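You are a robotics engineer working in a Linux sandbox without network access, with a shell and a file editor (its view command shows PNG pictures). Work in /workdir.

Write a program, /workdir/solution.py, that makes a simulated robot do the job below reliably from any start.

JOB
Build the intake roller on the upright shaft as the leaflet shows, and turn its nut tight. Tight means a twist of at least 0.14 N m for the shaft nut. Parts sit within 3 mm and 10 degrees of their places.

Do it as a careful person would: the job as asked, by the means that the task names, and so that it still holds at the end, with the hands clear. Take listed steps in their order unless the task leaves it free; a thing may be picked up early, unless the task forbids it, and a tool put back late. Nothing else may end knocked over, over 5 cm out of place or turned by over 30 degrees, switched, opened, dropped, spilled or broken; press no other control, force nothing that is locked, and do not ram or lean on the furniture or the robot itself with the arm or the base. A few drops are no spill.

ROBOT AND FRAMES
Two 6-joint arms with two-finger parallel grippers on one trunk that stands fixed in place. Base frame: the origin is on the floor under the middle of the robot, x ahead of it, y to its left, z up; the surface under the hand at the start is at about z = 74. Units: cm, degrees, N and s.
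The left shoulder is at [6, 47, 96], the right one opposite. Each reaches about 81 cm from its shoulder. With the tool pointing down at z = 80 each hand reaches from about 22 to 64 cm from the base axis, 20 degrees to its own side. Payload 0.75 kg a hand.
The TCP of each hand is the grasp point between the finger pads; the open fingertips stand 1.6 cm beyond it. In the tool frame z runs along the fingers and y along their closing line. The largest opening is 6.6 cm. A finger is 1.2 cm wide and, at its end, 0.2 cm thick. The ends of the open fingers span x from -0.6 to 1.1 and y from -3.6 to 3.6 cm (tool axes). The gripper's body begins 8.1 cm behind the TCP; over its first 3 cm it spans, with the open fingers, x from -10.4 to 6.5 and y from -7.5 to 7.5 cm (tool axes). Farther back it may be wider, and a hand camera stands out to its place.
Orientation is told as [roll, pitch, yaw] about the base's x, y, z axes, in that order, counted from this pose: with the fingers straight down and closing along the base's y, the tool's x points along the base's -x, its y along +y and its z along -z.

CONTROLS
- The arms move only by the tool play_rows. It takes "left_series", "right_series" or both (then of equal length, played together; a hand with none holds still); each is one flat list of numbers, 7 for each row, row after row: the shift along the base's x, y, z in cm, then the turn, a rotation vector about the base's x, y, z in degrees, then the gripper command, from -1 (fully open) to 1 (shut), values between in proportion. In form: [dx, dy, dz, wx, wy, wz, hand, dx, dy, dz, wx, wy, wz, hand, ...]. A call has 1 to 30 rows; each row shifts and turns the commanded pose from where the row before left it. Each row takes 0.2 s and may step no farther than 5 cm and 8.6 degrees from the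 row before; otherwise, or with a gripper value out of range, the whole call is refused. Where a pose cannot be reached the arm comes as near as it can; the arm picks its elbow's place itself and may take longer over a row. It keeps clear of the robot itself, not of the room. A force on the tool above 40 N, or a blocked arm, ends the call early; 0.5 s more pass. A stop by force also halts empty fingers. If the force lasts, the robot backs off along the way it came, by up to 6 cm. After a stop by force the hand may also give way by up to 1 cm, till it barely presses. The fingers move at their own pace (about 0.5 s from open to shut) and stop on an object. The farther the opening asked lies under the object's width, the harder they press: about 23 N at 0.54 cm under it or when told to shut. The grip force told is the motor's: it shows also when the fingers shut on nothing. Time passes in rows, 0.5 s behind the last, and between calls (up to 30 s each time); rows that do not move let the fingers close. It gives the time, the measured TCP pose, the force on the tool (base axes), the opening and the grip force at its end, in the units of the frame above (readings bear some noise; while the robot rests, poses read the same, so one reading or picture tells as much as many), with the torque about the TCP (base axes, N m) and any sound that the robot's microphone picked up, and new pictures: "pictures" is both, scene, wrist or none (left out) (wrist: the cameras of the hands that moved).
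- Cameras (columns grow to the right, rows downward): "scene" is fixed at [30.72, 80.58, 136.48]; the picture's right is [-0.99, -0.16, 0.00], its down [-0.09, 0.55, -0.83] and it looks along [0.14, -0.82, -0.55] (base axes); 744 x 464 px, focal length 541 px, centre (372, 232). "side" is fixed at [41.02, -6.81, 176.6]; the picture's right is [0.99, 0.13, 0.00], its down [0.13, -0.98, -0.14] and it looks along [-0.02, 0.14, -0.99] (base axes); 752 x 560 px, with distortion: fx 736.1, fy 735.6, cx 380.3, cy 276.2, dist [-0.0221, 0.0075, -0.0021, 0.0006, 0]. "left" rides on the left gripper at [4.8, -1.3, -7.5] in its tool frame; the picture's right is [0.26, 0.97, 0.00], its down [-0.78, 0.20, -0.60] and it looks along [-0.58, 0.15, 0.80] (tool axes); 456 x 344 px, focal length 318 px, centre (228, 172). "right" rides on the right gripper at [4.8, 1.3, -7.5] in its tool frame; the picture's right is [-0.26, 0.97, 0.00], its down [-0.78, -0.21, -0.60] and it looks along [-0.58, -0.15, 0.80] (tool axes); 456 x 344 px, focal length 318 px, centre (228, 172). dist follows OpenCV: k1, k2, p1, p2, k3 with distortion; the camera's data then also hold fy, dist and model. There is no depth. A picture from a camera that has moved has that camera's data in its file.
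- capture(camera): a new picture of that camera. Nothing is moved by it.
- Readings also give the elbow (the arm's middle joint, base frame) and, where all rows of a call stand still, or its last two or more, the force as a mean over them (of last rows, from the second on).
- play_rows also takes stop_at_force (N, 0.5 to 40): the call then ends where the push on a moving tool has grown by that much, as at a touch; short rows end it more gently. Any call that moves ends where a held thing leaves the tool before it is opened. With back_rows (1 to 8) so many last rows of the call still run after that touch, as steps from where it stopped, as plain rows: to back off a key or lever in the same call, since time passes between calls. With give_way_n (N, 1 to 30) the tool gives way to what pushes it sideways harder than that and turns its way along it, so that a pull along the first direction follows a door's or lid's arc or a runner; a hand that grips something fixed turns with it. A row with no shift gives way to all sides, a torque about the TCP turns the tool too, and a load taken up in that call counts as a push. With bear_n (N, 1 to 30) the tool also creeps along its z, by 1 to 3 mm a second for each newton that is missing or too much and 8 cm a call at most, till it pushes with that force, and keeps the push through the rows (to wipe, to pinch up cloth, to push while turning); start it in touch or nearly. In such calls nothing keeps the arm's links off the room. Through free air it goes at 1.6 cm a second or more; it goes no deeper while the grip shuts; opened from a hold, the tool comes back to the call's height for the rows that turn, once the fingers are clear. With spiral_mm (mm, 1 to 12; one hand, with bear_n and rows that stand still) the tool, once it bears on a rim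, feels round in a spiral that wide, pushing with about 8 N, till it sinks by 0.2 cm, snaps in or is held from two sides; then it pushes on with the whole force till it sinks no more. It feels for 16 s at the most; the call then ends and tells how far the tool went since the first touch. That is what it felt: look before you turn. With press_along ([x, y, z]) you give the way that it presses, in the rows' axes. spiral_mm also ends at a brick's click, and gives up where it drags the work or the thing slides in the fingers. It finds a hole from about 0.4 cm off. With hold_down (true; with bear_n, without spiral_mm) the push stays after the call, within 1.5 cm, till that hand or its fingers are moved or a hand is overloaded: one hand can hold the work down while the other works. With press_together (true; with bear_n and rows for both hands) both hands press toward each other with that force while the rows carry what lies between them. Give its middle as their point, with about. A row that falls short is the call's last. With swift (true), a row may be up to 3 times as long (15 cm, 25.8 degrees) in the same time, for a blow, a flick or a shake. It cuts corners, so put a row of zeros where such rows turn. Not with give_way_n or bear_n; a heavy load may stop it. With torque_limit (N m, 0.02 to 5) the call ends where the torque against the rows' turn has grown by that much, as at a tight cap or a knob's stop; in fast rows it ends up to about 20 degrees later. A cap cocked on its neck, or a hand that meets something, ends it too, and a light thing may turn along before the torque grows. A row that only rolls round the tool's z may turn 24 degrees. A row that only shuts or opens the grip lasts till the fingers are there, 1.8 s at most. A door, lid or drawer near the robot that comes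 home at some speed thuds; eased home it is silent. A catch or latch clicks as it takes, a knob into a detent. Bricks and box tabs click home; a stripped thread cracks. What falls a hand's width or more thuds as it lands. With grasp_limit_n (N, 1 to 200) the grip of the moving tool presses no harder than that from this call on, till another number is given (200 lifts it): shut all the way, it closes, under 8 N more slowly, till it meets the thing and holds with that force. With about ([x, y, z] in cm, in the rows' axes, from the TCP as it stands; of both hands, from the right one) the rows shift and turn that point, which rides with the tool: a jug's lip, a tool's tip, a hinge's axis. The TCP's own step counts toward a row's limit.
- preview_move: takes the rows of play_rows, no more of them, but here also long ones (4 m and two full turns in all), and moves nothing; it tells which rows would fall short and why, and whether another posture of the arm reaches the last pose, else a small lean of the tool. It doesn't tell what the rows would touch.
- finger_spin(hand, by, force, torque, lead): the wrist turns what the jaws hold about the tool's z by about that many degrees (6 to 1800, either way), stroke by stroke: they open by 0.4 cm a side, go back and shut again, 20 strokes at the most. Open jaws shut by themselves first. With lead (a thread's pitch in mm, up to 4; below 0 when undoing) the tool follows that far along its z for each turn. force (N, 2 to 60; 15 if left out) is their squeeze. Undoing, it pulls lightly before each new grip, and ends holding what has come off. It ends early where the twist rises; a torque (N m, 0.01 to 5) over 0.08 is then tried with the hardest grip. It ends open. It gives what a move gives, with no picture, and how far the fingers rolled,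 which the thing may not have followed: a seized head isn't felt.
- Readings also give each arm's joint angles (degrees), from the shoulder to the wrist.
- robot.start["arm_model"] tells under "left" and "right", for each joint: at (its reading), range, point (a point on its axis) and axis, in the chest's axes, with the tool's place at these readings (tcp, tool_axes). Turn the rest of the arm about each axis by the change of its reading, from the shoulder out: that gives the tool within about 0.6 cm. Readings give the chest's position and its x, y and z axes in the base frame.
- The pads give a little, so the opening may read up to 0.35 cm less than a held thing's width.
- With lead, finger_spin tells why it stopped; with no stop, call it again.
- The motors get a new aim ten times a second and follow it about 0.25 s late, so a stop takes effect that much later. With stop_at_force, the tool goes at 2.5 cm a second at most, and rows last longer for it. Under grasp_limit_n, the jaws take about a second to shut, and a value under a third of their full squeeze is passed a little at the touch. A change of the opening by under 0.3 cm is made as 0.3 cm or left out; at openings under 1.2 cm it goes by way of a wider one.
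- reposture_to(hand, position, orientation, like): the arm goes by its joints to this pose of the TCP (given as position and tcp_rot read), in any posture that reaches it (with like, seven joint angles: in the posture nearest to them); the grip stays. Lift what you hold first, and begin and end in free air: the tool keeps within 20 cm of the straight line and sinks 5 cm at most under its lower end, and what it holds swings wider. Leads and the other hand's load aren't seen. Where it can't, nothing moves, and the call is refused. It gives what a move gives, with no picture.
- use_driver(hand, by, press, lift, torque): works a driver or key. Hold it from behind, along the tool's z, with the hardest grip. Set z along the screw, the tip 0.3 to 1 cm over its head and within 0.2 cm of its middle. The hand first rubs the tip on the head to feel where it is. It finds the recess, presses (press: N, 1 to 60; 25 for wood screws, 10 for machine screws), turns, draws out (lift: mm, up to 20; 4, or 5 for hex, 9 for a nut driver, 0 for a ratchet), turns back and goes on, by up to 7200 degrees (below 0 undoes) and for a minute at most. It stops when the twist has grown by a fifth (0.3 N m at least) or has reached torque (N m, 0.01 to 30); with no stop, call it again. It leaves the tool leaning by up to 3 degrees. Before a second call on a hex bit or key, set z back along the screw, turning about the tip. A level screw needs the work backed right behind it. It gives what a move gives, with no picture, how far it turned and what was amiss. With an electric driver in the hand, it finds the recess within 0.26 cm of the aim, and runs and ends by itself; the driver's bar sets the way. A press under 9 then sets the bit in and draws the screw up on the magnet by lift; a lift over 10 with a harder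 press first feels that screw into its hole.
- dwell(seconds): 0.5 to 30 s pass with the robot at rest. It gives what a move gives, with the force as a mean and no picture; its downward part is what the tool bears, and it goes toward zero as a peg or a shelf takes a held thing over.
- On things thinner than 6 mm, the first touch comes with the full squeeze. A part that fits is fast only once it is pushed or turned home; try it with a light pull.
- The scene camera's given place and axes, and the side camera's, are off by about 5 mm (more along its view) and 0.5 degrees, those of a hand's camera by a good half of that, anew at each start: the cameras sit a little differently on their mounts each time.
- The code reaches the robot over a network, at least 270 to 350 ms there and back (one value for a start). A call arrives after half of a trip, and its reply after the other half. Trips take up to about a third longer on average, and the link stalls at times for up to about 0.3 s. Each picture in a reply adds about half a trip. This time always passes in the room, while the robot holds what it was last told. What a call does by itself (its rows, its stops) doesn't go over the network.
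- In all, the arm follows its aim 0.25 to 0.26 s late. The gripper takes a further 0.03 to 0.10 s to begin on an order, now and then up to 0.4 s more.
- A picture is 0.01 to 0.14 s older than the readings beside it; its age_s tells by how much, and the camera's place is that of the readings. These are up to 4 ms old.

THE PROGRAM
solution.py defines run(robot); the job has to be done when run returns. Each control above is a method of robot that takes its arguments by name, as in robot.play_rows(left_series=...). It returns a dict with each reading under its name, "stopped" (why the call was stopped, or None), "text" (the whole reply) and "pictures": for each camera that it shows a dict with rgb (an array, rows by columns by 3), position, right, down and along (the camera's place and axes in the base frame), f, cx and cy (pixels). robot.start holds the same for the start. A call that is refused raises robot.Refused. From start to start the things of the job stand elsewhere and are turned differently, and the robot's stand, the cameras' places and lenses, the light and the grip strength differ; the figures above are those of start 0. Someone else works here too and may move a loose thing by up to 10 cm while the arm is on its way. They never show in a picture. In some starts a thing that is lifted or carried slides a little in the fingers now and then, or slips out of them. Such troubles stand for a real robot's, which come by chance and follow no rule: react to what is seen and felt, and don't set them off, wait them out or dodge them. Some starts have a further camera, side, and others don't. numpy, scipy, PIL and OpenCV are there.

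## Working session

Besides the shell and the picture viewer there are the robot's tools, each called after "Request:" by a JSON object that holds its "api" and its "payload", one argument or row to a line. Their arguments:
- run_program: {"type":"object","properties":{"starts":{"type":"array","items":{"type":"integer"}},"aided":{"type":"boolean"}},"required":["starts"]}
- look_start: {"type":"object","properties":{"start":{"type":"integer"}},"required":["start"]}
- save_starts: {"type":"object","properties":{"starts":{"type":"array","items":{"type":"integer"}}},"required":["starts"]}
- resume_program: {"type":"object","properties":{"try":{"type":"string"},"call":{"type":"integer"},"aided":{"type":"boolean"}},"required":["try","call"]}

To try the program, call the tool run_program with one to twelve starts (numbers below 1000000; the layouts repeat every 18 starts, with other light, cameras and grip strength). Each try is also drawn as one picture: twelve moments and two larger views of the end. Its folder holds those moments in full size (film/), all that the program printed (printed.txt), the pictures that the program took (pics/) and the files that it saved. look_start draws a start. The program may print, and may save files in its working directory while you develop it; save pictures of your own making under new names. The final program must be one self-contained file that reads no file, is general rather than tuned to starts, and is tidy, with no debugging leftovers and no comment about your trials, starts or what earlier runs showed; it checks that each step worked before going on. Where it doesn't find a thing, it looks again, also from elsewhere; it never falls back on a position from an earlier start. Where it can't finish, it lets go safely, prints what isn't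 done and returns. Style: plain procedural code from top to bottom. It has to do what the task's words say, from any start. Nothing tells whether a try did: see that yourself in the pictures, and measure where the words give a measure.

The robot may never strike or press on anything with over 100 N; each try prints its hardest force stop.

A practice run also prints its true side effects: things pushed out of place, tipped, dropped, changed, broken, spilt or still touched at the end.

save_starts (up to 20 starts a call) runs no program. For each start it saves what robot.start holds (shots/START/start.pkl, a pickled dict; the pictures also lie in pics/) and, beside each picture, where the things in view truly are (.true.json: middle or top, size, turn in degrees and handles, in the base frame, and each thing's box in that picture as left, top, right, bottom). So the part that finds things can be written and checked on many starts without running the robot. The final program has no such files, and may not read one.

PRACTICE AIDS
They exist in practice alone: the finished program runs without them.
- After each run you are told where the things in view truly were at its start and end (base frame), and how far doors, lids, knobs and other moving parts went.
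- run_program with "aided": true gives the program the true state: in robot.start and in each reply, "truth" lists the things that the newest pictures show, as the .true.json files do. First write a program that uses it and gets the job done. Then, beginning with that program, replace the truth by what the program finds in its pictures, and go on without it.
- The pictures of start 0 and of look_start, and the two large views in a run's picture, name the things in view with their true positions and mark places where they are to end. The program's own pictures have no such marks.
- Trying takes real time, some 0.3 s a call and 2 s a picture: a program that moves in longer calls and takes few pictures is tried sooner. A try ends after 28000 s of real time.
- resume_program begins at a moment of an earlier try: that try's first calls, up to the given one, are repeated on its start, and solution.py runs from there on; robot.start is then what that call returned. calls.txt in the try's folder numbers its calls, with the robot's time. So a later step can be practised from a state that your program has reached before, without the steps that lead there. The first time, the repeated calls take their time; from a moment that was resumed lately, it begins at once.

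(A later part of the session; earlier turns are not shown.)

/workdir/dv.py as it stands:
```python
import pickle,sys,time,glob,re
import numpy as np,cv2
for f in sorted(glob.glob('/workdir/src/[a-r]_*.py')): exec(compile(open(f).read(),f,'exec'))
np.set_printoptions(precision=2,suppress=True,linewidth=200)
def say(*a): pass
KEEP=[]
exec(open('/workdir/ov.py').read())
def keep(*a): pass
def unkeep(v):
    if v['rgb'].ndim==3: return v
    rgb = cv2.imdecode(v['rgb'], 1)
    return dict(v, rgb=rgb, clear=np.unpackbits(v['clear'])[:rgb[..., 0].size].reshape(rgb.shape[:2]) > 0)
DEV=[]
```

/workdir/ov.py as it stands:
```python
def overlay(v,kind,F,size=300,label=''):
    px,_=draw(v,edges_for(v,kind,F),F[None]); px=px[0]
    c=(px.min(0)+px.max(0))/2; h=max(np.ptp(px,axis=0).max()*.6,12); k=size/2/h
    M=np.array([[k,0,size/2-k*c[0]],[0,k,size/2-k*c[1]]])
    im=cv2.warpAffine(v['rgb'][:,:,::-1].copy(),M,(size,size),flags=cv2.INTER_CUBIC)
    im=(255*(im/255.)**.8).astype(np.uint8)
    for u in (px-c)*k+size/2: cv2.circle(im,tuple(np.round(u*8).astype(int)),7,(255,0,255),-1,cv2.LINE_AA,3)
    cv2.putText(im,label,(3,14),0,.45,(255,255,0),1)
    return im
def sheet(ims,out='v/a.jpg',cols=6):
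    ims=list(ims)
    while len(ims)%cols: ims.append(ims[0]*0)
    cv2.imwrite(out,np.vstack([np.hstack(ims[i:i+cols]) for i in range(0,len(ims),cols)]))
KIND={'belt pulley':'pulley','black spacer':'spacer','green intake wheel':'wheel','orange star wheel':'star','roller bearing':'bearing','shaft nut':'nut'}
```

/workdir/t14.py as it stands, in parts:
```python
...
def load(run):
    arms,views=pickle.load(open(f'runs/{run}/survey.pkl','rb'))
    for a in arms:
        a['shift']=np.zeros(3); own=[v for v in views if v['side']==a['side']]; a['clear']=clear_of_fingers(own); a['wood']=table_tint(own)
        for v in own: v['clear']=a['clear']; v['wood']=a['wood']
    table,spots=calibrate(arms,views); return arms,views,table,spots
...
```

Request:
{"api": "run_program", "payload": {
  "starts": [90,91,93,95,97,98,99,100,102,103,105,106],
  "aided": true
}}

```text
start 90: the program ran to its end; ended at 996 s after 599 calls; force stops 0; side effects: none; picture: runs/029_start90/film.png
truly, at the start (base frame, cm): belt pulley middle [39.5, 0.5, 74.8], turned -178.0 degrees; black spacer middle [29.9, 10.8, 74.8], turned 72.0 degrees; green intake wheel middle [47.5, 20.9, 75.0], turned 156.0 degrees; black spacer middle [56.9, 36.2, 74.8], turned -22.0 degrees; orange star wheel middle [48.3, -15.5, 74.7], turned -85.0 degrees; black spacer middle [56.2, 31.5, 74.8], turned 69.0 degrees; green intake wheel middle [58.0, 6.0, 75.0], turned 90.0 degrees; roller bearing middle [49.8, -5.3, 74.4], turned -108.0 degrees; shaft nut middle [26.1, 6.1, 74.7], turned 123.0 degrees; roller shaft middle [46.0, 8.0, 83.0], turned -90.0 degrees; worn wheel middle [43.0, -32.0, 75.7], turned -90.0 degrees; axle nut middle [47.0, -47.0, 82.4], turned -90.0 degrees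; new wheel middle [47.0, -47.0, 78.9], turned -90.0 degrees; red fork leg middle [47.0, -49.2, 81.2], turned -89.0 degrees
truly, at the end (base frame, cm): belt pulley middle [46.0, 8.0, 78.4], turned 152.0 degrees; black spacer middle [46.0, 8.0, 86.6], turned 114.0 degrees; green intake wheel middle [46.0, 8.0, 81.9], turned 152.0 degrees; black spacer middle [46.0, 8.0, 80.1], turned 13.0 degrees; orange star wheel middle [46.0, 8.0, 85.2], turned -28.0 degrees; black spacer middle [46.0, 8.0, 83.7], turned 43.0 degrees; green intake wheel middle [46.0, 8.0, 88.4], turned 152.0 degrees; roller bearing middle [46.0, 8.0, 89.9], turned -88.0 degrees; shaft nut middle [46.0, 8.0, 91.2], turned -86.0 degrees; axle nut middle [47.0, -47.0, 82.4], turned -90.0 degrees; cover nut middle [32.0, 50.0, 74.8], turned -90.0 degrees; red fork leg middle [47.0, -49.2, 81.2], turned -89.0 degrees; output carrier middle [39.5, 46.0, 75.8], turned -50.0 degrees; worn wheel middle [43.0, -32.0, 75.7], turned -90.0 degrees; new wheel middle [47.0, -47.0, 78.9], turned -90.0 degrees; cover nut middle [32.5, 57.0, 74.8], turned -90.0 degrees
The nut bears a twist of 0.33 N m.
The roller is built.

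start 91: the program ran to its end; ended at 936 s after 550 calls; force stops 0; side effects: none; picture: runs/029_start91/film.png
truly, at the start (base frame, cm): belt pulley middle [43.8, 8.4, 74.8], turned -105.0 degrees; black spacer middle [44.6, -5.8, 74.8], turned -60.0 degrees; green intake wheel middle [30.9, -13.4, 75.0], turned 8.0 degrees; black spacer middle [19.2, 1.1, 74.8], turned -105.0 degrees; orange star wheel middle [37.4, -22.0, 74.7], turned -103.0 degrees; black spacer middle [27.7, 18.2, 74.8], turned 122.0 degrees; green intake wheel middle [45.6, -12.5, 75.0], turned 16.0 degrees; roller bearing middle [23.9, -20.6, 74.4], turned 27.0 degrees; shaft nut middle [43.7, -0.2, 74.7], turned -163.0 degrees; roller shaft middle [36.0, -2.0, 83.0], turned -90.0 degrees; worn wheel middle [33.0, -42.0, 75.7], turned -90.0 degrees; roller leaflet middle [65.6, 5.6, 87.3], turned -94.0 degrees; output carrier middle [29.5, 36.0, 75.8], turned -50.0 degrees
truly, at the end (base frame, cm): belt pulley middle [36.0, -2.0, 78.4], turned -156.0 degrees; black spacer middle [36.0, -2.0, 80.1], turned -105.0 degrees; green intake wheel middle [36.0, -2.0, 88.4], turned 24.0 degrees; black spacer middle [36.0, -2.0, 83.7], turned 124.0 degrees; orange star wheel middle [36.0, -2.0, 85.2], turned -97.0 degrees; black spacer middle [36.0, -2.0, 86.6], turned 95.0 degrees; green intake wheel middle [36.0, -2.0, 81.9], turned 23.0 degrees; roller bearing middle [36.0, -2.0, 89.9], turned -36.0 degrees; shaft nut middle [36.0, -2.0, 91.2], turned -136.0 degrees; cover nut middle [22.0, 40.0, 74.8], turned -90.0 degrees; output carrier middle [29.5, 36.0, 75.8], turned -50.0 degrees; worn wheel middle [33.0, -42.0, 75.7], turned -90.0 degrees; cover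 nut middle [22.5, 47.0, 74.8], turned -90.0 degrees; output bearing middle [30.0, 44.5, 74.5], turned -90.0 degrees; axle nut middle [37.0, -57.0, 82.4], turned -90.0 degrees; planet gear middle [23.0, 53.5, 74.5], turned -90.0 degrees
The nut bears a twist of 0.27 N m.
The roller is built.

start 93: the program ran to its end; ended at 1020 s after 581 calls; force stops 0; side effects: none; picture: runs/029_start93/film.png
truly, at the start (base frame, cm): belt pulley middle [31.8, 1.4, 74.8], turned -68.0 degrees; black spacer middle [30.4, 27.0, 74.8], turned -17.0 degrees; green intake wheel middle [49.2, 1.3, 75.0], turned -33.0 degrees; black spacer middle [57.3, 17.0, 74.8], turned 122.0 degrees; orange star wheel middle [55.7, -7.6, 74.7], turned 89.0 degrees; black spacer middle [38.3, 42.2, 74.8], turned 140.0 degrees; green intake wheel middle [45.3, 28.1, 75.0], turned 14.0 degrees; roller bearing middle [37.8, -8.3, 74.4], turned -152.0 degrees; shaft nut middle [42.6, -13.9, 74.7], turned -143.0 degrees; roller shaft middle [46.0, 13.0, 83.0], turned -90.0 degrees; worn wheel middle [43.0, -27.0, 75.7], turned -90.0 degrees; axle nut middle [47.0, -42.0, 82.4], turned -90.0 degrees; new wheel middle [47.0, -42.0, 78.9], turned -90.0 degrees; red fork leg middle [47.0, -44.2, 81.2], turned -89.0 degrees
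truly, at the end (base frame, cm): belt pulley middle [46.0, 13.0, 78.4], turned -36.0 degrees; black spacer middle [46.0, 13.0, 83.7], turned -12.0 degrees; green intake wheel middle [46.0, 13.0, 88.4], turned -95.0 degrees; black spacer middle [46.0, 13.0, 86.6], turned 158.0 degrees; orange star wheel middle [46.0, 13.0, 85.2], turned 85.0 degrees; black spacer middle [46.0, 13.0, 80.1], turned 118.0 degrees; green intake wheel middle [46.0, 13.0, 81.9], turned 24.0 degrees; roller bearing middle [46.0, 13.0, 89.9], turned -155.0 degrees; shaft nut middle [46.0, 13.0, 91.2], turned -23.0 degrees; axle nut middle [47.0, -42.0, 82.4], turned -90.0 degrees; red fork leg middle [47.0, -44.2, 81.2], turned -89.0 degrees; new wheel middle [47.0, -42.0, 78.9], turned -90.0 degrees; output carrier middle [39.5, 51.0, 75.8], turned -50.0 degrees; worn wheel middle [43.0, -27.0, 75.7], turned -90.0 degrees; output bearing middle [40.0, 59.5, 74.5], turned -90.0 degrees; roller shaft middle [46.0, 13.0, 83.0], turned -92.0 degrees
The nut bears a twist of 0.27 N m.
The roller is built.

start 95: the program ran to its end; ended at 1590 s after 753 calls; force stops 0; side effects: none; picture: runs/029_start95/film.png
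truly, at the start (base frame, cm): belt pulley middle [34.7, -15.1, 74.8], turned 34.0 degrees; black spacer middle [62.0, 24.0, 74.8], turned 152.0 degrees; green intake wheel middle [37.1, 5.5, 75.0], turned 51.0 degrees; black spacer middle [54.6, 25.9, 74.8], turned 93.0 degrees; orange star wheel middle [45.3, -16.9, 74.7], turned -166.0 degrees; black spacer middle [41.8, 17.3, 74.8], turned -156.0 degrees; green intake wheel middle [42.1, 24.7, 75.0], turned 78.0 degrees; roller bearing middle [45.5, 11.1, 74.4], turned -130.0 degrees; shaft nut middle [59.4, -12.2, 74.7], turned 159.0 degrees; roller shaft middle [51.0, 3.0, 83.0], turned -90.0 degrees
truly, at the end (base frame, cm): belt pulley middle [51.0, 3.0, 78.4], turned 30.0 degrees; black spacer middle [64.7, 30.9, 74.8], turned 147.0 degrees; green intake wheel middle [37.1, 5.5, 75.0], turned 51.0 degrees; black spacer middle [51.0, 3.0, 80.1], turned 2.0 degrees; orange star wheel middle [51.0, 3.0, 85.2], turned 150.0 degrees; black spacer middle [51.0, 3.0, 83.7], turned -95.0 degrees; green intake wheel middle [51.0, 3.0, 81.9], turned 150.0 degrees; roller bearing middle [45.5, 11.1, 74.4], turned -130.0 degrees; shaft nut middle [59.4, -12.2, 74.7], turned 159.0 degrees; cover nut middle [37.0, 45.0, 74.8], turned -90.0 degrees; cover nut middle [37.5, 52.0, 74.8], turned -90.0 degrees; output carrier middle [44.5, 41.0, 75.8], turned -50.0 degrees; output bearing middle [45.0, 49.5, 74.5], turned -90.0 degrees; worn wheel middle [48.0, -37.0, 75.7], turned -90.0 degrees; axle nut middle [52.0, -52.0, 82.4], turned -90.0 degrees; planet gear middle [38.0, 58.5, 74.5], turned -90.0 degrees
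Trying again: the spacer is not where it was.
Trying again: the left arm was stopped.
Trying again: the left arm was stopped.
Not done, as the spacer was not found. Not yet in place: spacer, wheel, bearing, nut.

start 97: the program ran to its end; ended at 1088 s after 623 calls; force stops 0; side effects: none; picture: runs/029_start97/film.png
truly, at the start (base frame, cm): belt pulley middle [35.1, -12.4, 74.8], turned 164.0 degrees; black spacer middle [30.2, 18.4, 74.8], turned -104.0 degrees; green intake wheel middle [51.4, 18.0, 75.0], turned -147.0 degrees; black spacer middle [43.5, 2.8, 74.8], turned -49.0 degrees; orange star wheel middle [47.2, -14.8, 74.7], turned -149.0 degrees; black spacer middle [44.6, -1.9, 74.8], turned 138.0 degrees; green intake wheel middle [42.8, 10.6, 75.0], turned 83.0 degrees; roller bearing middle [27.0, 0.8, 74.4], turned -54.0 degrees; shaft nut middle [28.4, -10.2, 74.7], turned -175.0 degrees; roller shaft middle [36.0, -2.0, 83.0], turned -90.0 degrees; worn wheel middle [33.0, -42.0, 75.7], turned -90.0 degrees; roller leaflet middle [68.5, -3.3, 87.3], turned -96.0 degrees; output carrier middle [29.5, 36.0, 75.8], turned -50.0 degrees; cover nut middle [22.0, 40.0, 74.8], turned -90.0 degrees
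truly, at the end (base frame, cm): belt pulley middle [36.0, -2.0, 78.4], turned -155.0 degrees; black spacer middle [36.0, -2.0, 86.6], turned -78.0 degrees; green intake wheel middle [36.0, -2.0, 88.4], turned -155.0 degrees; black spacer middle [36.0, -2.0, 83.7], turned 34.0 degrees; orange star wheel middle [36.0, -2.0, 85.2], turned -155.0 degrees; black spacer middle [36.0, -2.0, 80.1], turned 81.0 degrees; green intake wheel middle [36.0, -2.0, 81.9], turned 25.0 degrees; roller bearing middle [36.0, -2.0, 89.9], turned -35.0 degrees; shaft nut middle [36.0, -2.0, 91.2], turned -123.0 degrees; cover nut middle [22.0, 40.0, 74.8], turned -90.0 degrees; output carrier middle [29.5, 36.0, 75.8], turned -50.0 degrees; cover nut middle [22.5, 47.0, 74.8], turned -90.0 degrees; worn wheel middle [33.0, -42.0, 75.7], turned -90.0 degrees; output bearing middle [30.0, 44.5, 74.5], turned -90.0 degrees; planet gear middle [23.0, 53.5, 74.5], turned -90.0 degrees; red fork leg middle [37.0, -59.2, 81.2], turned -89.0 degrees
The nut bears a twist of 0.36 N m.
The roller is built.

start 98: the program ran to its end; ended at 1048 s after 611 calls; force stops 0; side effects: none; picture: runs/029_start98/film.png
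truly, at the start (base frame, cm): belt pulley middle [57.8, -18.5, 74.8], turned 160.0 degrees; black spacer middle [43.0, 4.3, 74.8], turned 111.0 degrees; green intake wheel middle [46.3, 14.7, 75.0], turned 18.0 degrees; black spacer middle [32.6, -12.4, 74.8], turned 51.0 degrees; orange star wheel middle [43.7, -13.8, 74.7], turned -60.0 degrees; black spacer middle [40.4, -24.7, 74.8], turned -37.0 degrees; green intake wheel middle [55.9, -10.9, 75.0], turned 97.0 degrees; roller bearing middle [51.4, -21.6, 74.4], turned -101.0 degrees; shaft nut middle [26.6, -15.2, 74.7], turned -140.0 degrees; roller shaft middle [46.0, -7.0, 83.0], turned -90.0 degrees; output carrier middle [39.5, 31.0, 75.8], turned -50.0 degrees; cover nut middle [32.0, 35.0, 74.8], turned -90.0 degrees; gearbox cover middle [51.0, 34.5, 74.4], turned -95.0 degrees; output bearing middle [40.0, 39.5, 74.5], turned -90.0 degrees; cover nut middle [32.5, 42.0, 74.8], turned -90.0 degrees
truly, at the end (base frame, cm): belt pulley middle [46.0, -7.0, 78.4], turned 145.0 degrees; black spacer middle [46.0, -7.0, 86.6], turned 134.0 degrees; green intake wheel middle [46.0, -7.0, 88.4], turned -36.0 degrees; black spacer middle [46.0, -7.0, 80.1], turned 40.0 degrees; orange star wheel middle [46.0, -7.0, 85.2], turned -95.0 degrees; black spacer middle [46.0, -7.0, 83.7], turned -24.0 degrees; green intake wheel middle [46.0, -7.0, 81.9], turned 86.0 degrees; roller bearing middle [46.0, -7.0, 89.9], turned -94.0 degrees; shaft nut middle [46.0, -7.0, 91.2], turned -84.0 degrees; cover nut middle [32.0, 35.0, 74.8], turned -90.0 degrees; cover nut middle [32.5, 42.0, 74.8], turned -90.0 degrees; planet gear middle [33.0, 48.5, 74.5], turned -90.0 degrees; output bearing middle [40.0,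 39.5, 74.5], turned -90.0 degrees; output carrier middle [39.5, 31.0, 75.8], turned -50.0 degrees; worn wheel middle [43.0, -47.0, 75.7], turned -90.0 degrees; steering motor middle [47.0, 51.0, 79.6], turned -90.0 degrees
Trying again: the spacer is not where it was.
The nut bears a twist of 0.32 N m.
The roller is built.

start 99: the program ran to its end; ended at 915 s after 546 calls; force stops 0; side effects: none; picture: runs/029_start99/film.png
truly, at the start (base frame, cm): belt pulley middle [27.3, -26.5, 74.8], turned 104.0 degrees; black spacer middle [53.8, -7.1, 74.8], turned -169.0 degrees; green intake wheel middle [51.7, -32.4, 75.0], turned -66.0 degrees; black spacer middle [45.3, -36.6, 74.8], turned -68.0 degrees; orange star wheel middle [59.7, -19.6, 74.7], turned -163.0 degrees; black spacer middle [35.9, -26.0, 74.8], turned 31.0 degrees; green intake wheel middle [53.5, 5.4, 75.0], turned 151.0 degrees; roller bearing middle [44.3, -12.7, 74.4], turned -48.0 degrees; shaft nut middle [33.7, -9.1, 74.7], turned 171.0 degrees; roller shaft middle [46.0, -22.0, 83.0], turned -90.0 degrees; output carrier middle [39.5, 16.0, 75.8], turned -50.0 degrees; cover nut middle [32.0, 20.0, 74.8], turned -90.0 degrees; cover nut middle [32.5, 27.0, 74.8], turned -90.0 degrees; output bearing middle [40.0, 24.5, 74.5], turned -90.0 degrees; gearbox cover middle [51.0, 19.5, 74.4], turned -95.0 degrees; worn wheel middle [43.0, -62.0, 75.7], turned -90.0 degrees
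truly, at the end (base frame, cm): belt pulley middle [46.0, -22.0, 78.4], turned 82.0 degrees; black spacer middle [46.0, -22.0, 86.6], turned 164.0 degrees; green intake wheel middle [46.0, -22.0, 81.9], turned -38.0 degrees; black spacer middle [46.0, -22.0, 80.1], turned -64.0 degrees; orange star wheel middle [46.0, -22.0, 85.2], turned -158.0 degrees; black spacer middle [46.0, -22.0, 83.7], turned -8.0 degrees; green intake wheel middle [46.0, -22.0, 88.4], turned 142.0 degrees; roller bearing middle [46.0, -22.0, 89.9], turned -97.0 degrees; shaft nut middle [46.0, -22.0, 91.2], turned -119.0 degrees; planet gear middle [33.0, 33.5, 74.5], turned -90.0 degrees; cover nut middle [32.5, 27.0, 74.8], turned -90.0 degrees; roller shaft middle [46.0, -22.0, 83.0], turned -94.0 degrees; steering motor middle [47.0, 36.0, 79.6], turned -90.0 degrees; cover nut middle [32.0, 20.0, 74.8], turned -90.0 degrees; output bearing middle [40.0, 24.5, 74.5], turned -90.0 degrees; output carrier middle [39.5, 16.0, 75.8], turned -50.0 degrees
The nut bears a twist of 0.29 N m.
The roller is built.

start 100: the program ran to its end; ended at 931 s after 556 calls; force stops 0; side effects: none; picture: runs/029_start100/film.png
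truly, at the start (base frame, cm): belt pulley middle [41.6, -11.0, 74.8], turned -82.0 degrees; black spacer middle [28.8, -4.2, 74.8], turned 167.0 degrees; green intake wheel middle [40.4, 26.2, 75.0], turned -81.0 degrees; black spacer middle [19.0, 10.8, 74.8], turned 156.0 degrees; orange star wheel middle [41.5, 13.2, 74.7], turned -100.0 degrees; black spacer middle [27.4, 5.3, 74.8], turned 116.0 degrees; green intake wheel middle [48.4, 1.0, 75.0], turned 8.0 degrees; roller bearing middle [30.4, -16.2, 74.4], turned -177.0 degrees; shaft nut middle [47.3, -10.6, 74.7], turned 21.0 degrees; roller shaft middle [36.0, 3.0, 83.0], turned -90.0 degrees; worn wheel middle [33.0, -37.0, 75.7], turned -90.0 degrees; output carrier middle [29.5, 41.0, 75.8], turned -50.0 degrees; roller leaflet middle [66.9, 6.9, 87.3], turned -98.0 degrees; cover nut middle [22.0, 45.0, 74.8], turned -90.0 degrees; gearbox cover middle [41.0, 44.5, 74.4], turned -95.0 degrees
truly, at the end (base frame, cm): belt pulley middle [36.0, 3.0, 78.4], turned -94.0 degrees; black spacer middle [35.9, 3.0, 80.1], turned -155.0 degrees; green intake wheel middle [36.0, 3.0, 81.9], turned -94.0 degrees; black spacer middle [36.0, 3.0, 86.6], turned -92.0 degrees; orange star wheel middle [36.0, 3.0, 85.2], turned -95.0 degrees; black spacer middle [36.0, 3.0, 83.7], turned 111.0 degrees; green intake wheel middle [36.0, 3.0, 88.4], turned 24.0 degrees; roller bearing middle [36.0, 3.0, 89.9], turned -155.0 degrees; shaft nut middle [36.0, 3.0, 91.2], turned -174.0 degrees; axle nut middle [37.0, -52.0, 82.4], turned -90.0 degrees; worn wheel middle [33.0, -37.0, 75.7], turned -90.0 degrees; red fork leg middle [37.0, -54.2, 81.2], turned -89.0 degrees; output carrier middle [29.5, 41.0,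 75.8], turned -50.0 degrees; cover nut middle [22.0, 45.0, 74.8], turned -90.0 degrees; new wheel middle [37.0, -52.0, 78.9], turned -90.0 degrees; output bearing middle [30.0, 49.5, 74.5], turned -90.0 degrees
The nut bears a twist of 0.29 N m.
The roller is built.

start 102: the program ran to its end; ended at 1116 s after 660 calls; force stops 0; side effects: none; picture: runs/029_start102/film.png
truly, at the start (base frame, cm): belt pulley middle [35.7, 1.3, 74.8], turned -31.0 degrees; black spacer middle [57.8, -14.0, 74.8], turned -94.0 degrees; green intake wheel middle [42.0, 29.5, 75.0], turned -66.0 degrees; black spacer middle [55.8, 20.8, 74.8], turned 97.0 degrees; orange star wheel middle [30.9, 11.8, 74.7], turned -75.0 degrees; black spacer middle [50.6, 18.9, 74.8], turned -70.0 degrees; green intake wheel middle [29.0, 34.6, 75.0], turned 164.0 degrees; roller bearing middle [43.5, 18.2, 74.4], turned 5.0 degrees; shaft nut middle [39.0, -12.4, 74.7], turned 5.0 degrees; roller shaft middle [46.0, 8.0, 83.0], turned -90.0 degrees; worn wheel middle [43.0, -32.0, 75.7], turned -90.0 degrees; roller leaflet middle [72.2, 9.6, 87.3], turned -87.0 degrees; output carrier middle [39.5, 46.0, 75.8], turned -50.0 degrees
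truly, at the end (base frame, cm): belt pulley middle [46.0, 8.0, 78.4], turned -36.0 degrees; black spacer middle [46.0, 8.0, 86.6], turned -59.0 degrees; green intake wheel middle [46.0, 8.0, 81.9], turned -97.0 degrees; black spacer middle [46.0, 8.0, 83.7], turned 70.0 degrees; orange star wheel middle [46.0, 8.0, 85.2], turned -96.0 degrees; black spacer middle [46.0, 8.0, 80.1], turned -110.0 degrees; green intake wheel middle [46.0, 8.0, 88.4], turned -96.0 degrees; roller bearing middle [46.0, 8.0, 89.9], turned -36.0 degrees; shaft nut middle [46.0, 8.0, 91.2], turned 97.0 degrees; axle nut middle [47.0, -47.0, 82.4], turned -90.0 degrees; cover nut middle [32.0, 50.0, 74.8], turned -90.0 degrees; red fork leg middle [47.0, -49.2, 81.2], turned -89.0 degrees; output carrier middle [39.5, 46.0, 75.8], turned -50.0 degrees; worn wheel middle [43.0, -32.0, 75.7], turned -90.0 degrees; new wheel middle [47.0, -47.0, 78.9], turned -90.0 degrees; cover nut middle [32.5, 57.0, 74.8], turned -90.0 degrees
The nut bears a twist of 0.30 N m.
The roller is built.

start 103: the program ran to its end; ended at 1219 s after 728 calls; force stops 0; side effects: none; picture: runs/029_start103/film.png
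truly, at the start (base frame, cm): belt pulley middle [36.4, 7.0, 74.8], turned -112.0 degrees; black spacer middle [29.7, -0.4, 74.8], turned 25.0 degrees; green intake wheel middle [48.4, 14.8, 75.0], turned 4.0 degrees; black spacer middle [37.8, 22.3, 74.8], turned -87.0 degrees; orange star wheel middle [38.9, -23.6, 74.7], turned -41.0 degrees; black spacer middle [46.4, 26.7, 74.8], turned 15.0 degrees; green intake wheel middle [27.5, 18.5, 75.0], turned -3.0 degrees; roller bearing middle [41.5, -10.8, 74.4], turned 4.0 degrees; shaft nut middle [50.9, -1.9, 74.7], turned 29.0 degrees; roller shaft middle [41.0, -2.0, 83.0], turned -90.0 degrees; roller leaflet middle [66.2, -2.8, 87.3], turned -83.0 degrees; output carrier middle [34.5, 36.0, 75.8], turned -50.0 degrees; cover nut middle [27.0, 40.0, 74.8], turned -90.0 degrees; worn wheel middle [38.0, -42.0, 75.7], turned -90.0 degrees; gearbox cover middle [46.0, 39.5, 74.4], turned -95.0 degrees; output bearing middle [35.0, 44.5, 74.5], turned -90.0 degrees
truly, at the end (base frame, cm): belt pulley middle [41.0, -2.0, 78.4], turned -157.0 degrees; black spacer middle [41.0, -2.0, 80.1], turned 15.0 degrees; green intake wheel middle [41.0, -2.0, 88.4], turned -38.0 degrees; black spacer middle [41.0, -2.0, 86.6], turned -108.0 degrees; orange star wheel middle [41.0, -2.0, 85.2], turned -97.0 degrees; black spacer middle [41.0, -2.0, 83.7], turned -99.0 degrees; green intake wheel middle [41.0, -2.0, 81.9], turned -38.0 degrees; roller bearing middle [41.0, -2.0, 89.9], turned 23.0 degrees; shaft nut middle [41.0, -2.0, 91.2], turned 90.0 degrees; cover nut middle [27.0, 40.0, 74.8], turned -90.0 degrees; cover nut middle [27.5, 47.0, 74.8], turned -90.0 degrees; output carrier middle [34.5, 36.0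, 75.8], turned -50.0 degrees; output bearing middle [35.0, 44.5, 74.5], turned -90.0 degrees; worn wheel middle [38.0, -42.0, 75.7], turned -90.0 degrees; planet gear middle [28.0, 53.5, 74.5], turned -90.0 degrees; axle nut middle [42.0, -57.0, 82.4], turned -90.0 degrees
Trying again: the spacer is not where it was.
The nut bears a twist of 0.28 N m.
The roller is built.

start 105: the program ran to its end; ended at 965 s after 578 calls; force stops 3, the hardest at 54 N; side effects: ir shaft tipped; picture: runs/029_start105/film.png
truly, at the start (base frame, cm): belt pulley middle [36.8, 16.0, 74.8], turned 173.0 degrees; black spacer middle [35.7, 26.0, 74.8], turned -133.0 degrees; green intake wheel middle [41.3, 31.7, 75.0], turned 89.0 degrees; black spacer middle [47.2, 11.1, 74.8], turned 12.0 degrees; orange star wheel middle [33.8, 3.6, 74.7], turned 175.0 degrees; black spacer middle [28.3, -5.4, 74.8], turned -6.0 degrees; green intake wheel middle [45.1, -8.1, 75.0], turned 171.0 degrees; roller bearing middle [61.0, 6.1, 74.4], turned 126.0 degrees; shaft nut middle [46.7, 16.2, 74.7], turned 85.0 degrees; roller shaft middle [46.0, 3.0, 83.0], turned -90.0 degrees; worn wheel middle [43.0, -37.0, 75.7], turned -90.0 degrees; output carrier middle [39.5, 41.0, 75.8], turned -50.0 degrees
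truly, at the end (base frame, cm): belt pulley middle [35.5, 14.9, 76.5], turned 175.0 degrees; green intake wheel middle [35.2, 11.5, 76.5], turned 175.0 degrees; black spacer middle [34.8, 6.7, 76.4], turned 175.0 degrees; orange star wheel middle [34.9, 8.2, 76.5], turned -6.0 degrees; black spacer middle [35.4, 13.3, 76.4], turned 175.0 degrees; green intake wheel middle [34.6, 4.8, 76.5], turned 175.0 degrees; roller bearing middle [34.4, 3.0, 76.4], turned 146.0 degrees; shaft nut middle [34.3, 1.6, 76.5], turned 175.0 degrees; cover nut middle [32.0, 45.0, 74.8], turned -90.0 degrees; cover nut middle [32.5, 52.0, 74.8], turned -90.0 degrees; output carrier middle [39.5, 41.0, 75.8], turned -50.0 degrees; worn wheel middle [43.0, -37.0, 75.7], turned -90.0 degrees; axle nut middle [47.0, -52.0, 82.4], turned -90.0 degrees; output bearing middle [40.0, 49.5, 74.5], turned -90.0 degrees; red fork leg middle [47.0, -54.2, 81.2], turned -89.0 degrees; new wheel middle [47.0, -52.0, 78.9], turned -90.0 degrees
Trying again: the nut does not find the thread.
Trying again: the left arm was stopped.
Trying again: the left arm was stopped.
Trying again: the left arm was stopped.
Trying again: the left arm was stopped.
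Not done, as the nut was not found. Not yet in place: nut.

start 106: the program ran to its end; ended at 1230 s after 708 calls; force stops 0; side effects: none; picture: runs/029_start106/film.png
truly, at the start (base frame, cm): belt pulley middle [34.7, -9.2, 74.8], turned 83.0 degrees; black spacer middle [45.2, 20.0, 74.8], turned -106.0 degrees; green intake wheel middle [45.7, 9.0, 75.0], turned 176.0 degrees; black spacer middle [47.0, -17.9, 74.8], turned 173.0 degrees; orange star wheel middle [55.1, 5.4, 74.7], turned -96.0 degrees; black spacer middle [52.6, -32.5, 74.8], turned -44.0 degrees; green intake wheel middle [33.5, 9.0, 75.0], turned -48.0 degrees; roller bearing middle [65.2, -19.4, 74.4], turned -105.0 degrees; shaft nut middle [42.4, -2.7, 74.7], turned 26.0 degrees; roller shaft middle [51.0, -7.0, 83.0], turned -90.0 degrees; output carrier middle [44.5, 31.0, 75.8], turned -50.0 degrees; cover nut middle [37.0, 35.0, 74.8], turned -90.0 degrees; cover nut middle [37.5, 42.0, 74.8], turned -90.0 degrees; output bearing middle [45.0, 39.5, 74.5], turned -90.0 degrees; gearbox cover middle [56.0, 34.5, 74.4], turned -95.0 degrees
truly, at the end (base frame, cm): belt pulley middle [51.0, -7.0, 78.4], turned 146.0 degrees; black spacer middle [51.0, -7.0, 86.6], turned 157.0 degrees; green intake wheel middle [51.0, -7.0, 88.4], turned 85.0 degrees; black spacer middle [51.0, -7.0, 80.1], turned 120.0 degrees; orange star wheel middle [51.0, -7.0, 85.2], turned -95.0 degrees; black spacer middle [51.0, -7.0, 83.7], turned -84.0 degrees; green intake wheel middle [51.0, -7.0, 81.9], turned -94.0 degrees; roller bearing middle [51.0, -7.0, 89.9], turned -95.0 degrees; shaft nut middle [51.0, -7.0, 91.2], turned 73.0 degrees; cover nut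 middle [37.0, 35.0, 74.8], turned -90.0 degrees; cover nut middle [37.5, 42.0, 74.8], turned -90.0 degrees; planet gear middle [38.0, 48.5, 74.5], turned -90.0 degrees; output bearing middle [45.0, 39.5, 74.5], turned -90.0 degrees; output carrier middle [44.5, 31.0, 75.8], turned -50.0 degrees; worn wheel middle [48.0, -47.0, 75.7], turned -90.0 degrees; steering motor middle [52.0, 51.0, 79.6], turned -90.0 degrees
Trying again: the wheel is not where it was.
The nut bears a twist of 0.22 N m.
The roller is built.
```

```bash
cd /workdir; n=$(grep -n 'PICK nut' runs/029_start105/dbg.txt | sed -n 1p | cut -d: -f1); sed -n "$n,+400p" runs/029_start105/dbg.txt | grep -v -e keep -e '^  steer' -e TRUTH -e blob | cut -c1-200 | head -60; grep -E '^(shaft|nut lean)' runs/029_start105/dbg.txt
```

```text
PICK nut left 16 20 tilt 0 @371 22:53
travel 3 2.4 [45.82 16.31 80.76]
see nut [ 0.02 -0.02  0.03] 0.91
see nut [-0.02 -0.02  0.04] 0.78
see nut [-0.04  0.09  0.  ] 0.83
load nut [ 0.    0.02 -0.  ] [-0.01 -0.01  0.08] 0.79 held [ 0.37 -0.08  1.9 ] 2.52
travel 3 2.4 [45.82  3.37 96.07]
load nut [0.   0.01 0.  ] [-0.   -0.14  0.03] 0.78 held [ 0.37 -0.06  1.9 ] 2.52
load nut [0.   0.01 0.  ] [-0.02 -0.    0.11] 0.76 held [ 0.37 -0.06  1.9 ] 2.52
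load nut [-0. -0. -0.] [-0.06  0.95  0.34] 0.72 held [ 0.37 -0.05  1.9 ] 2.52
nut set [ 0.22 -0.1   0.05] 14
  low way 0
travel 2 2.4 [45.79  3.36 96.07]
load nut [0.01 0.   0.  ] [-0.03 -0.06  0.19] 0.79 held [ 0.37 -0.05  1.9 ] 2.52
load nut [0.01 0.   0.  ] [-0.03  0.27  0.2 ] 0.78 held [ 0.38 -0.05  1.9 ] 2.52
load nut [0. 0. 0.] [-0.02  0.71  0.12] 0.78 held [ 0.38 -0.05  1.91] 2.52
nut set [0.15 0.03 0.04] 14
  low way 0
travel 2 2.4 [45.77  3.36 96.08]
load nut [ 0. -0.  0.] [-0.    0.01  0.03] 0.81 held [ 0.38 -0.05  1.91] 2.52
load nut [0. 0. 0.] [-0.01  0.06  0.06] 0.76 held [ 0.39 -0.05  1.91] 2.52
load nut [ 0. -0. -0.] [ 0.    0.68 -0.04] 0.77 held [ 0.39 -0.05  1.91] 2.52
nut set [ 0.21 -0.11  0.02] 14
  low way 0
travel 2 2.4 [45.75  3.36 96.08]
load nut [ 0.  0. -0.] [ 0.01  0.05 -0.1 ] 0.78 held [ 0.39 -0.05  1.91] 2.52
load nut [-0. -0.  0.] [-0.01 -0.46  0.05] 0.79 held [ 0.39 -0.04  1.91] 2.52
load nut [ 0.  0. -0.] [ 0.01  0.49 -0.09] 0.79 held [ 0.39 -0.05  1.91] 2.52
nut set [0.19 0.01 0.01] 14
  low way 0
travel 2 2.4 [45.75  3.35 96.07]
load nut [ 0.  0. -0.] [-0.02 -0.52  0.15] 0.79 held [ 0.39 -0.04  1.9 ] 2.52
load nut [ 0.  0. -0.] [-0.02 -0.03  0.12] 0.83 held [ 0.39 -0.04  1.9 ] 2.52
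load nut [ 0.  0. -0.] [ 0.01  0.4  -0.06] 0.81 held [ 0.39 -0.04  1.9 ] 2.52
nut set [ 0.15 -0.02  0.03] 14
MISHAP the nut does not find the thread @439 23:00
travel 3 2.4 [35.41  7.23 80.58]
STOPPED stopped in row 13 (left hand): the force on the tool passed its limit at 54 N (the readings are from after the stop); the commanded pose is now the measured one ["left joints allow a turn abou
MISHAP the left arm was stopped @441 23:00
  low way 0
travel 2 2.4 [35.41  7.23 80.58]
STOPPED stopped in row 5 (left hand): the force on the tool passed its limit at 50 N (the readings are from after the stop); the commanded pose is now the measured one ["left joints allow a turn about
MISHAP the left arm was stopped @444 23:00
  low way 0
travel 2 2.4 [35.41  7.23 80.58]
STOPPED stopped in row 5 (left hand): the force on the tool passed its limit at 46 N (the readings are from after the stop); the commanded pose is now the measured one ["left joints allow a turn about
MISHAP the left arm was stopped @447 23:01
  low way 0
travel 2 2.4 [33.01  4.83 80.58]
STOPPED stopped in row 4 (left hand): the held thing left the tool; the commanded pose is now the measured one ["left joints allow a turn about the tool's z of: [250.0, -90.0]", 'stops so far: 3, the 
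MISHAP the left arm was stopped @450 23:01
travel 3 2.4 [44.74  4.67 95.98]
on shaft? nut rate 0.00 None
travel 2 2.4 [45.45  5.13 95.98]
on shaft? nut rate 0.00 None
travel 2 2.4 [44.74  4.67 95.98]
travel 2 2.4 [44.19  3.3  95.98]
travel 2 2.4 [46.11  5.26 95.98]
on tip? [0.4, 0.0, 0.0, 0.0, 0.0, 0.0, np.float64(0.04)] 77.54884408593682 [ 0.94  0.71 17.13]
travel 3 2.4 [28.74 10.02 90.23]
shaft [-0.3  -0.07  0.13] [46.13  3.32 74.76] -30.647724622958265 0.6696269982238011
nut lean [(0, -5), (0, -10), (9, -15), (9, -20), (9, -25), (9, -30), (9, -35), (9, -40)]
```

```bash
cd /workdir && n=$(grep -n 'PICK nut' runs/029_start105/dbg.txt | sed -n 1p | cut -d: -f1); sed -n "$((n+19)),+85p" runs/029_start105/dbg.txt | grep -v -e TRUTH -e blob -e 'low way' -e travel | sed -e 's/steer .*left.*\] mm/mm/' -e 's/held.*//' | cut -c1-100 | paste -sd' ' | sed -e 's/nut set/\nnut set/g' -e 's/  */ /g' | cut -c1-900; echo; grep -h 'nut set' runs/029_*/dbg.txt runs/028_*/dbg.txt | cut -c9- | paste -sd' '; grep -h -E '^shaft' runs/029_*/dbg.txt | cut -c1-50 | paste -sd' '
```

```text
 mm [ 1.14 -0.09 2.48] F [ 2. -3.4 2.6] bend 34 mm [ 2.06 -1.98 6.45] F [ 2.9 -3.3 1.6] bend 35 mm [ 1.84 -2.16 3.34] F [-2.4 3.5 0.7] bend 36 load nut [0. 0.01 0. ] [-0.02 -0. 0.11] 0.76 keep 84 mm [ 0.15 -0.7 2.46] F [-0.5 -0.5 1.2] bend 36 mm [-1.19 0.26 -1.02] F [ 3.3 -4.6 8. ] bend 37 mm [-1.94 0.84 -3.4 ] F [ 4.8 -7. 9.9] bend 37 load nut [-0. -0. -0.] [-0.06 0.95 0.34] 0.72 keep 85 
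nut set [ 0.22 -0.1 0.05] 14 load nut [0.01 0. 0. ] [-0.03 -0.06 0.19] 0.79 keep 86 mm [1.08 1.05 3.63] F [ 8. -11.9 -1.2] bend 35 mm [0.74 0.79 2.02] F [ 8.9 -12.2 -1.1] bend 36 mm [ 0.07 0.11 -0.27] F [ 7.1 -11.1 -1.6] bend 37 load nut [0.01 0. 0. ] [-0.03 0.27 0.2 ] 0.78 keep 87 mm [0.47 0.14 2.1 ] F [ 7.9 -10.8 -1.4] bend 38 mm [ 0.17 -0.56 -0.9 ] F [-1.1 0.9 2.9] bend 39 mm [-1.16 -0.48 -3.39] F [ 1.9 -2. 6.1] bend 39 load nut [0. 0. 0.] [-0.02 0.71 0.12] 0.78 keep 88 
nut set [0.15 0.03 0.04] 14 load nut [ 0. -0. 0.] [-0. 0.01 0.03] 0.81 keep 89 mm [-0.49 0.13 -4.62] F [ 8.9 -10.9 1.1] bend 37 mm [-0.21 0.19 -2.43] F [ 9.1 -10.4 0.8] bend 37 mm [-0.22 1.17 0.13] F [-0.2 1.4 0.8] bend 38 load nut [0. 0. 0.] [-0.01 0.06 0.06] 0.76 keep 90 mm [ 0.52 0.48 -0.25] F [ 0.1 -1.7 0.9] bend 39 mm [-1.38 0.86 -0.72] F [ 3.9 -5. 8.5] bend 40 mm [-1.9 1.04 -3.11] F [ 3.2 -5. 9.5] bend 40 load nut [ 0. -0. -0.] [ 0. 0.68 -0.04] 0.77 keep 91 
nut set [ 0.21 -0.11 0.02] 14 load nut [ 0. 0. -0.] [ 0.01 0.05 -0.1 ] 0.78 keep 92 mm [ 1.51 -0.67 6.18] F [ 2.6 -4.2 -4.7] bend 38 mm [-0.28 -0.33 -1.4 ] F [-1.1 1.8 1.4] bend 38 mm [ 0. -0.66 1.29] F [ 0.9 -1.1 2.4] bend 39 load nut [-0. -0. 0.] [-0.01 -0.46 0.05] 0.79 keep 93 mm [ 0.61 -0.74 2.77] F [-4.9 5.6 -0.8] bend 39 mm [-0.26 -1.13 -1.14] F [-5.6 8.7 0.3] bend 40 mm [-1.74 -0.16 -3.02] F [ 4.4 -5.4 10.7] bend 40 load nut [ 0. 0. -0.] [ 0.01 0.49 -0.09] 0.79 keep 94 
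nut set [0.19 0.01 0.01] 14 load nut [ 0. 0. -0.] [-0.02 -0.52 0.15] 0.79 keep 95 mm [ 1.29 -0.36 -0.99] F [ 6.1 -9.3 -1.6] bend 37 mm [ 1.16 -0.28 2.09] F [ 6.8 -10.5 -0.9] bend 38 mm [ 0.45 -1.04 3.89] F [ 6.6 -11.6 -1.6] bend 39 load nut [ 0. 0. -0.] [-0.02 -0.03 0.12] 0.83 keep 96 mm [ 0.87 -0.95 -0.61] F [-1.1 1.5 -4.5] bend 39 mm [ 0.77 -0.85 -4.51] F [-2.1 1.6 -3.8] bend 40 mm [-0.6 0.05 -3.42] F [-3.2 3.8 3.7] bend 40 load nut [ 0. 0. -0.] [ 0.01 0.4 -0.06] 0.81 keep 97 
nut set [ 0.15 -0.02 0.03] 14 MISHAP the nut does not find the thread @439 23:00 STOPPED stopped in row 13 (left hand): the force on the tool passed its limit at 54 N (the readings MISHAP the left arm was stopped @441 23:00 STOPPED stopped in row 5 (left hand): the force on the tool passed its limit at 50 N (the readings a MISHAP the left arm was stopped @444 23:00 STOPPED stopped in row 5 (left hand): the force on the tool passed its limit at 46 N (the readings a MISHAP the left arm was stopped @447 23:01

[ 0.01  0.05 -0.03] 25 [ 0.07 -0.02 -0.14] 22 [ 0.11  0.06 -0.02] 18 [0.05 0.22 0.02] 18 [0.03 0.08 0.02] 18 [ 0.22 -0.1   0.05] 14 [0.15 0.03 0.04] 14 [ 0.21 -0.11  0.02] 14 [0.19 0.01 0.01] 14 [ 0.15 -0.02  0.03] 14 [-0.01 -0.01 -0.08] 12 [ 0.05 -0.05 -0.04] 21 [-0.08  0.07 -0.13] 25 [ 0.1  -0.04 -0.03] 25 [-0.01  0.09 -0.07] 25 [0.   0.07 0.05] 17 [0.12 0.06 0.01] 25 [0.05 0.03 0.04] 25 [ 0.02  0.03 -0.14] 21 [-0.05  0.16 -0.07] 25 [-0.01  0.04 -0.04] 25 [ 0.14 -0.04 -0.11] 25 [ 0.08  0.01 -0.16] 25 [ 0.05  0.03 -0.17] 17
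shaft [-0.14  0.07  0.09] [35.52  3.03 74.48] 29.6 shaft [-0.16 -0.03  0.15] [45.57  7.35 74.26] -30. shaft [-0.11  0.06  0.08] [41.07 -1.85 74.21] 29.7 shaft [-0.3  -0.07  0.13] [46.13  3.32 74.76] -30. shaft [ 0.01 -0.02  0.1 ] [51.18 -6.97 73.94] 29.5 shaft [-0.1  -0.03  0.09] [45.25  7.52 74.33] -30. shaft [-0.18 -0.01  0.03] [36.44 -2.13 74.27] -30. shaft [-0.08 -0.01  0.13] [46.83 11.99 74.33] -31. shaft [-0.01  0.01  0.1 ] [51.18  2.83 74.14] 30.5 shaft [-0.01 -0.11  0.26] [36.22 -1.78 74.38] -30. shaft [-0.13  0.03  0.07] [46.01 -6.88 74.44] 30.3 shaft [-0.01  0.02  0.06] [ 45.91 -22.18  73.88] 2
```

```bash
cd /workdir && python3 - <<'EOF'
exec(open('dv.py').read())
K=pickle.load(open('runs/029_start105/keep.pkl','rb'))
ims=[]
for i in (83,84,85,86,89,92,95,96):
    v=unkeep(K[i][0]); im=v['rgb'][60:344,80:400,::-1].copy(); cv2.putText(im,str(i),(3,14),0,.5,(255,255,0),1); ims.append(im)
sheet(ims,cols=4)
EOF
```

```text
(no output)
```

View /workdir/v/a.jpg

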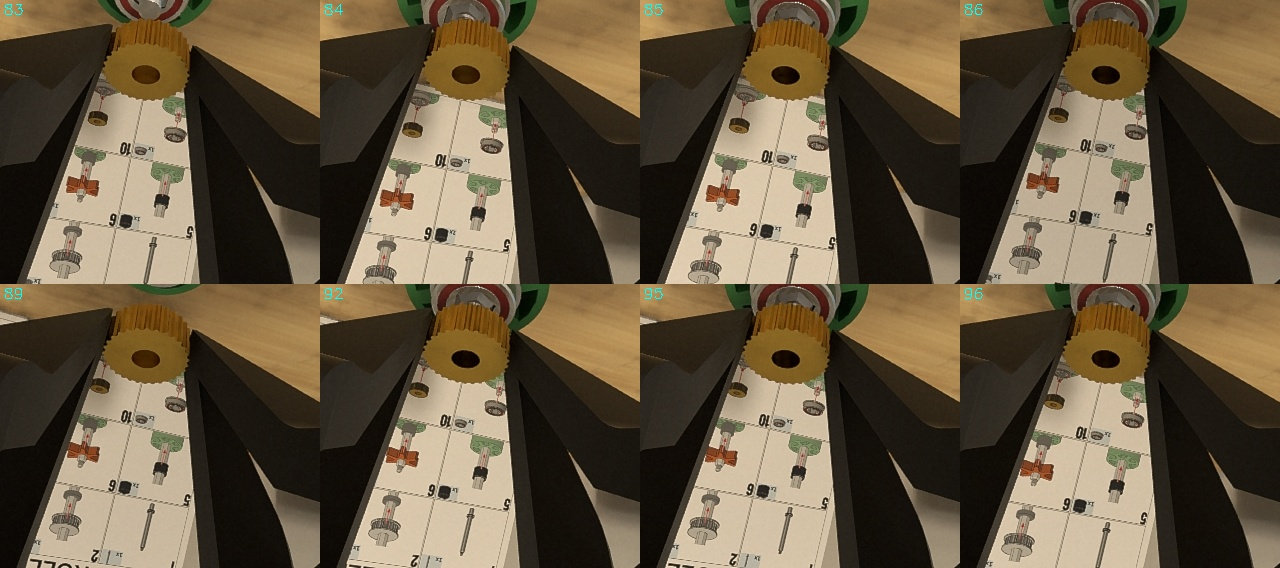

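```bash
cd /workdir; n=$(grep -n 'MISHAP' runs/029_start95/dbg.txt | sed -n 1p | cut -d: -f1); sed -n "$((n-4)),+400p" runs/029_start95/dbg.txt | grep -v -e '^  steer' -e TRUTH -e '^load' -e 'low way' | cut -c1-220 | head -70; grep -E '^(back|shaft)' runs/029_start95/dbg.txt | cut -c1-400
```

```text
PICK spacer left 17 30 tilt 0 @98 22:45
travel 3 2.4 [60.15 23.34 80.06]
see spacer [ 0.84 -0.72  0.01] 0.1
   keep 14
MISHAP the spacer is not where it was @100 22:45
travel 2 2.4 [53.11 25.9  89.58]
travel 2 2.4 [54.4  18.91 89.58]
travel 2 2.4 [57.14 31.76 89.58]
PICK spacer left 47 30 tilt 0 @109 22:45
travel 2 2.4 [53.26 24.22 80.07]
see spacer [ 0.01  0.1  -0.01] 0.98
   keep 15
see spacer [-0.01 -0.01  0.02] 0.97
   keep 16
see spacer [ 0.13 -0.08  0.02] 0.94
   keep 17
   keep 18
travel 4 2.4 [50.57  3.37 95.51]
   keep 19
   keep 20
   keep 21
entered 15.147035882693942
release 6.720309761781266 5.3
travel 3 2.4 [49.66  4.11 84.2 ]
on shaft? spacer rate 0.68 [-0.01 -0.01 -0.09]
   keep 22
CHECKPOINT 2 @145 22:46
PICK wheel left -117 30 tilt 0 @145 22:46
travel 3 2.4 [43.09 26.4  80.01]
see wheel [ 0.04 -0.04  0.08] 0.81
   keep 23
see wheel [0.01 0.01 0.04] 0.8
   keep 24
see wheel [ 0.04 -0.03  0.03] 0.8
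   keep 25
   keep 26
travel 4 2.4 [50.66  3.29 95.44]
   keep 27
   keep 28
   keep 29
entered 15.3013758701602
release 7.115446980934351 6.9
travel 2 2.4 [49.66  4.11 85.8 ]
on shaft? wheel rate 0.75 [-0.01  0.02 -0.1 ]
   keep 30
CHECKPOINT 3 @181 22:48
travel 2 2.4 [35.92 26.49 90.93]
travel 2 2.4 [38.22 19.38 90.93]
travel 2 2.4 [41.82 31.08 90.93]
travel 2 2.4 [25.69 28.07 81.05]
travel 2 2.4 [25.87 26.43 81.05]
travel 2 2.4 [27.17 28.79 81.05]
EXAMINE spacer [26.95 27.38 74.03] [-1.06 -1.28  1.33] tilt 78 0.44 3 @193 22:48
   keep 31
PICK spacer left -103 30 tilt 0 @193 22:48
travel 2 2.4 [42.32 19.21 80.05]
see spacer [ 0.07 -0.07  0.  ] 0.98
   keep 32
see spacer [-0.02  0.01  0.02] 0.97
   keep 33
see spacer [ 0.16 -0.06  0.01] 0.91
   keep 34
   keep 35
travel 4 2.4 [50.55  3.35 95.52]
   keep 36
   keep 37
   keep 38
entered 14.990409328057098
release 8.811166565229001 8.9
travel 3 2.4 [49.66  4.11 87.8 ]
back [72.55 -0.33] bare 397 found [('wheel', 37.2, 5.3), ('wheel', 42.1, 24.6), ('star', 45.4, -17.1), ('pulley', 34.9, -15.3), ('nut', 59.6, -12.4), ('spacer', 41.8, 17.1), ('spacer', 54.7, 25.8), ('spacer', 62.2, 24.0), ('bearing', 45.6, 10.9)]
shaft [-0.01  0.01  0.1 ] [51.18  2.83 74.14] 30.579860677006597 0.7039586919104991
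```

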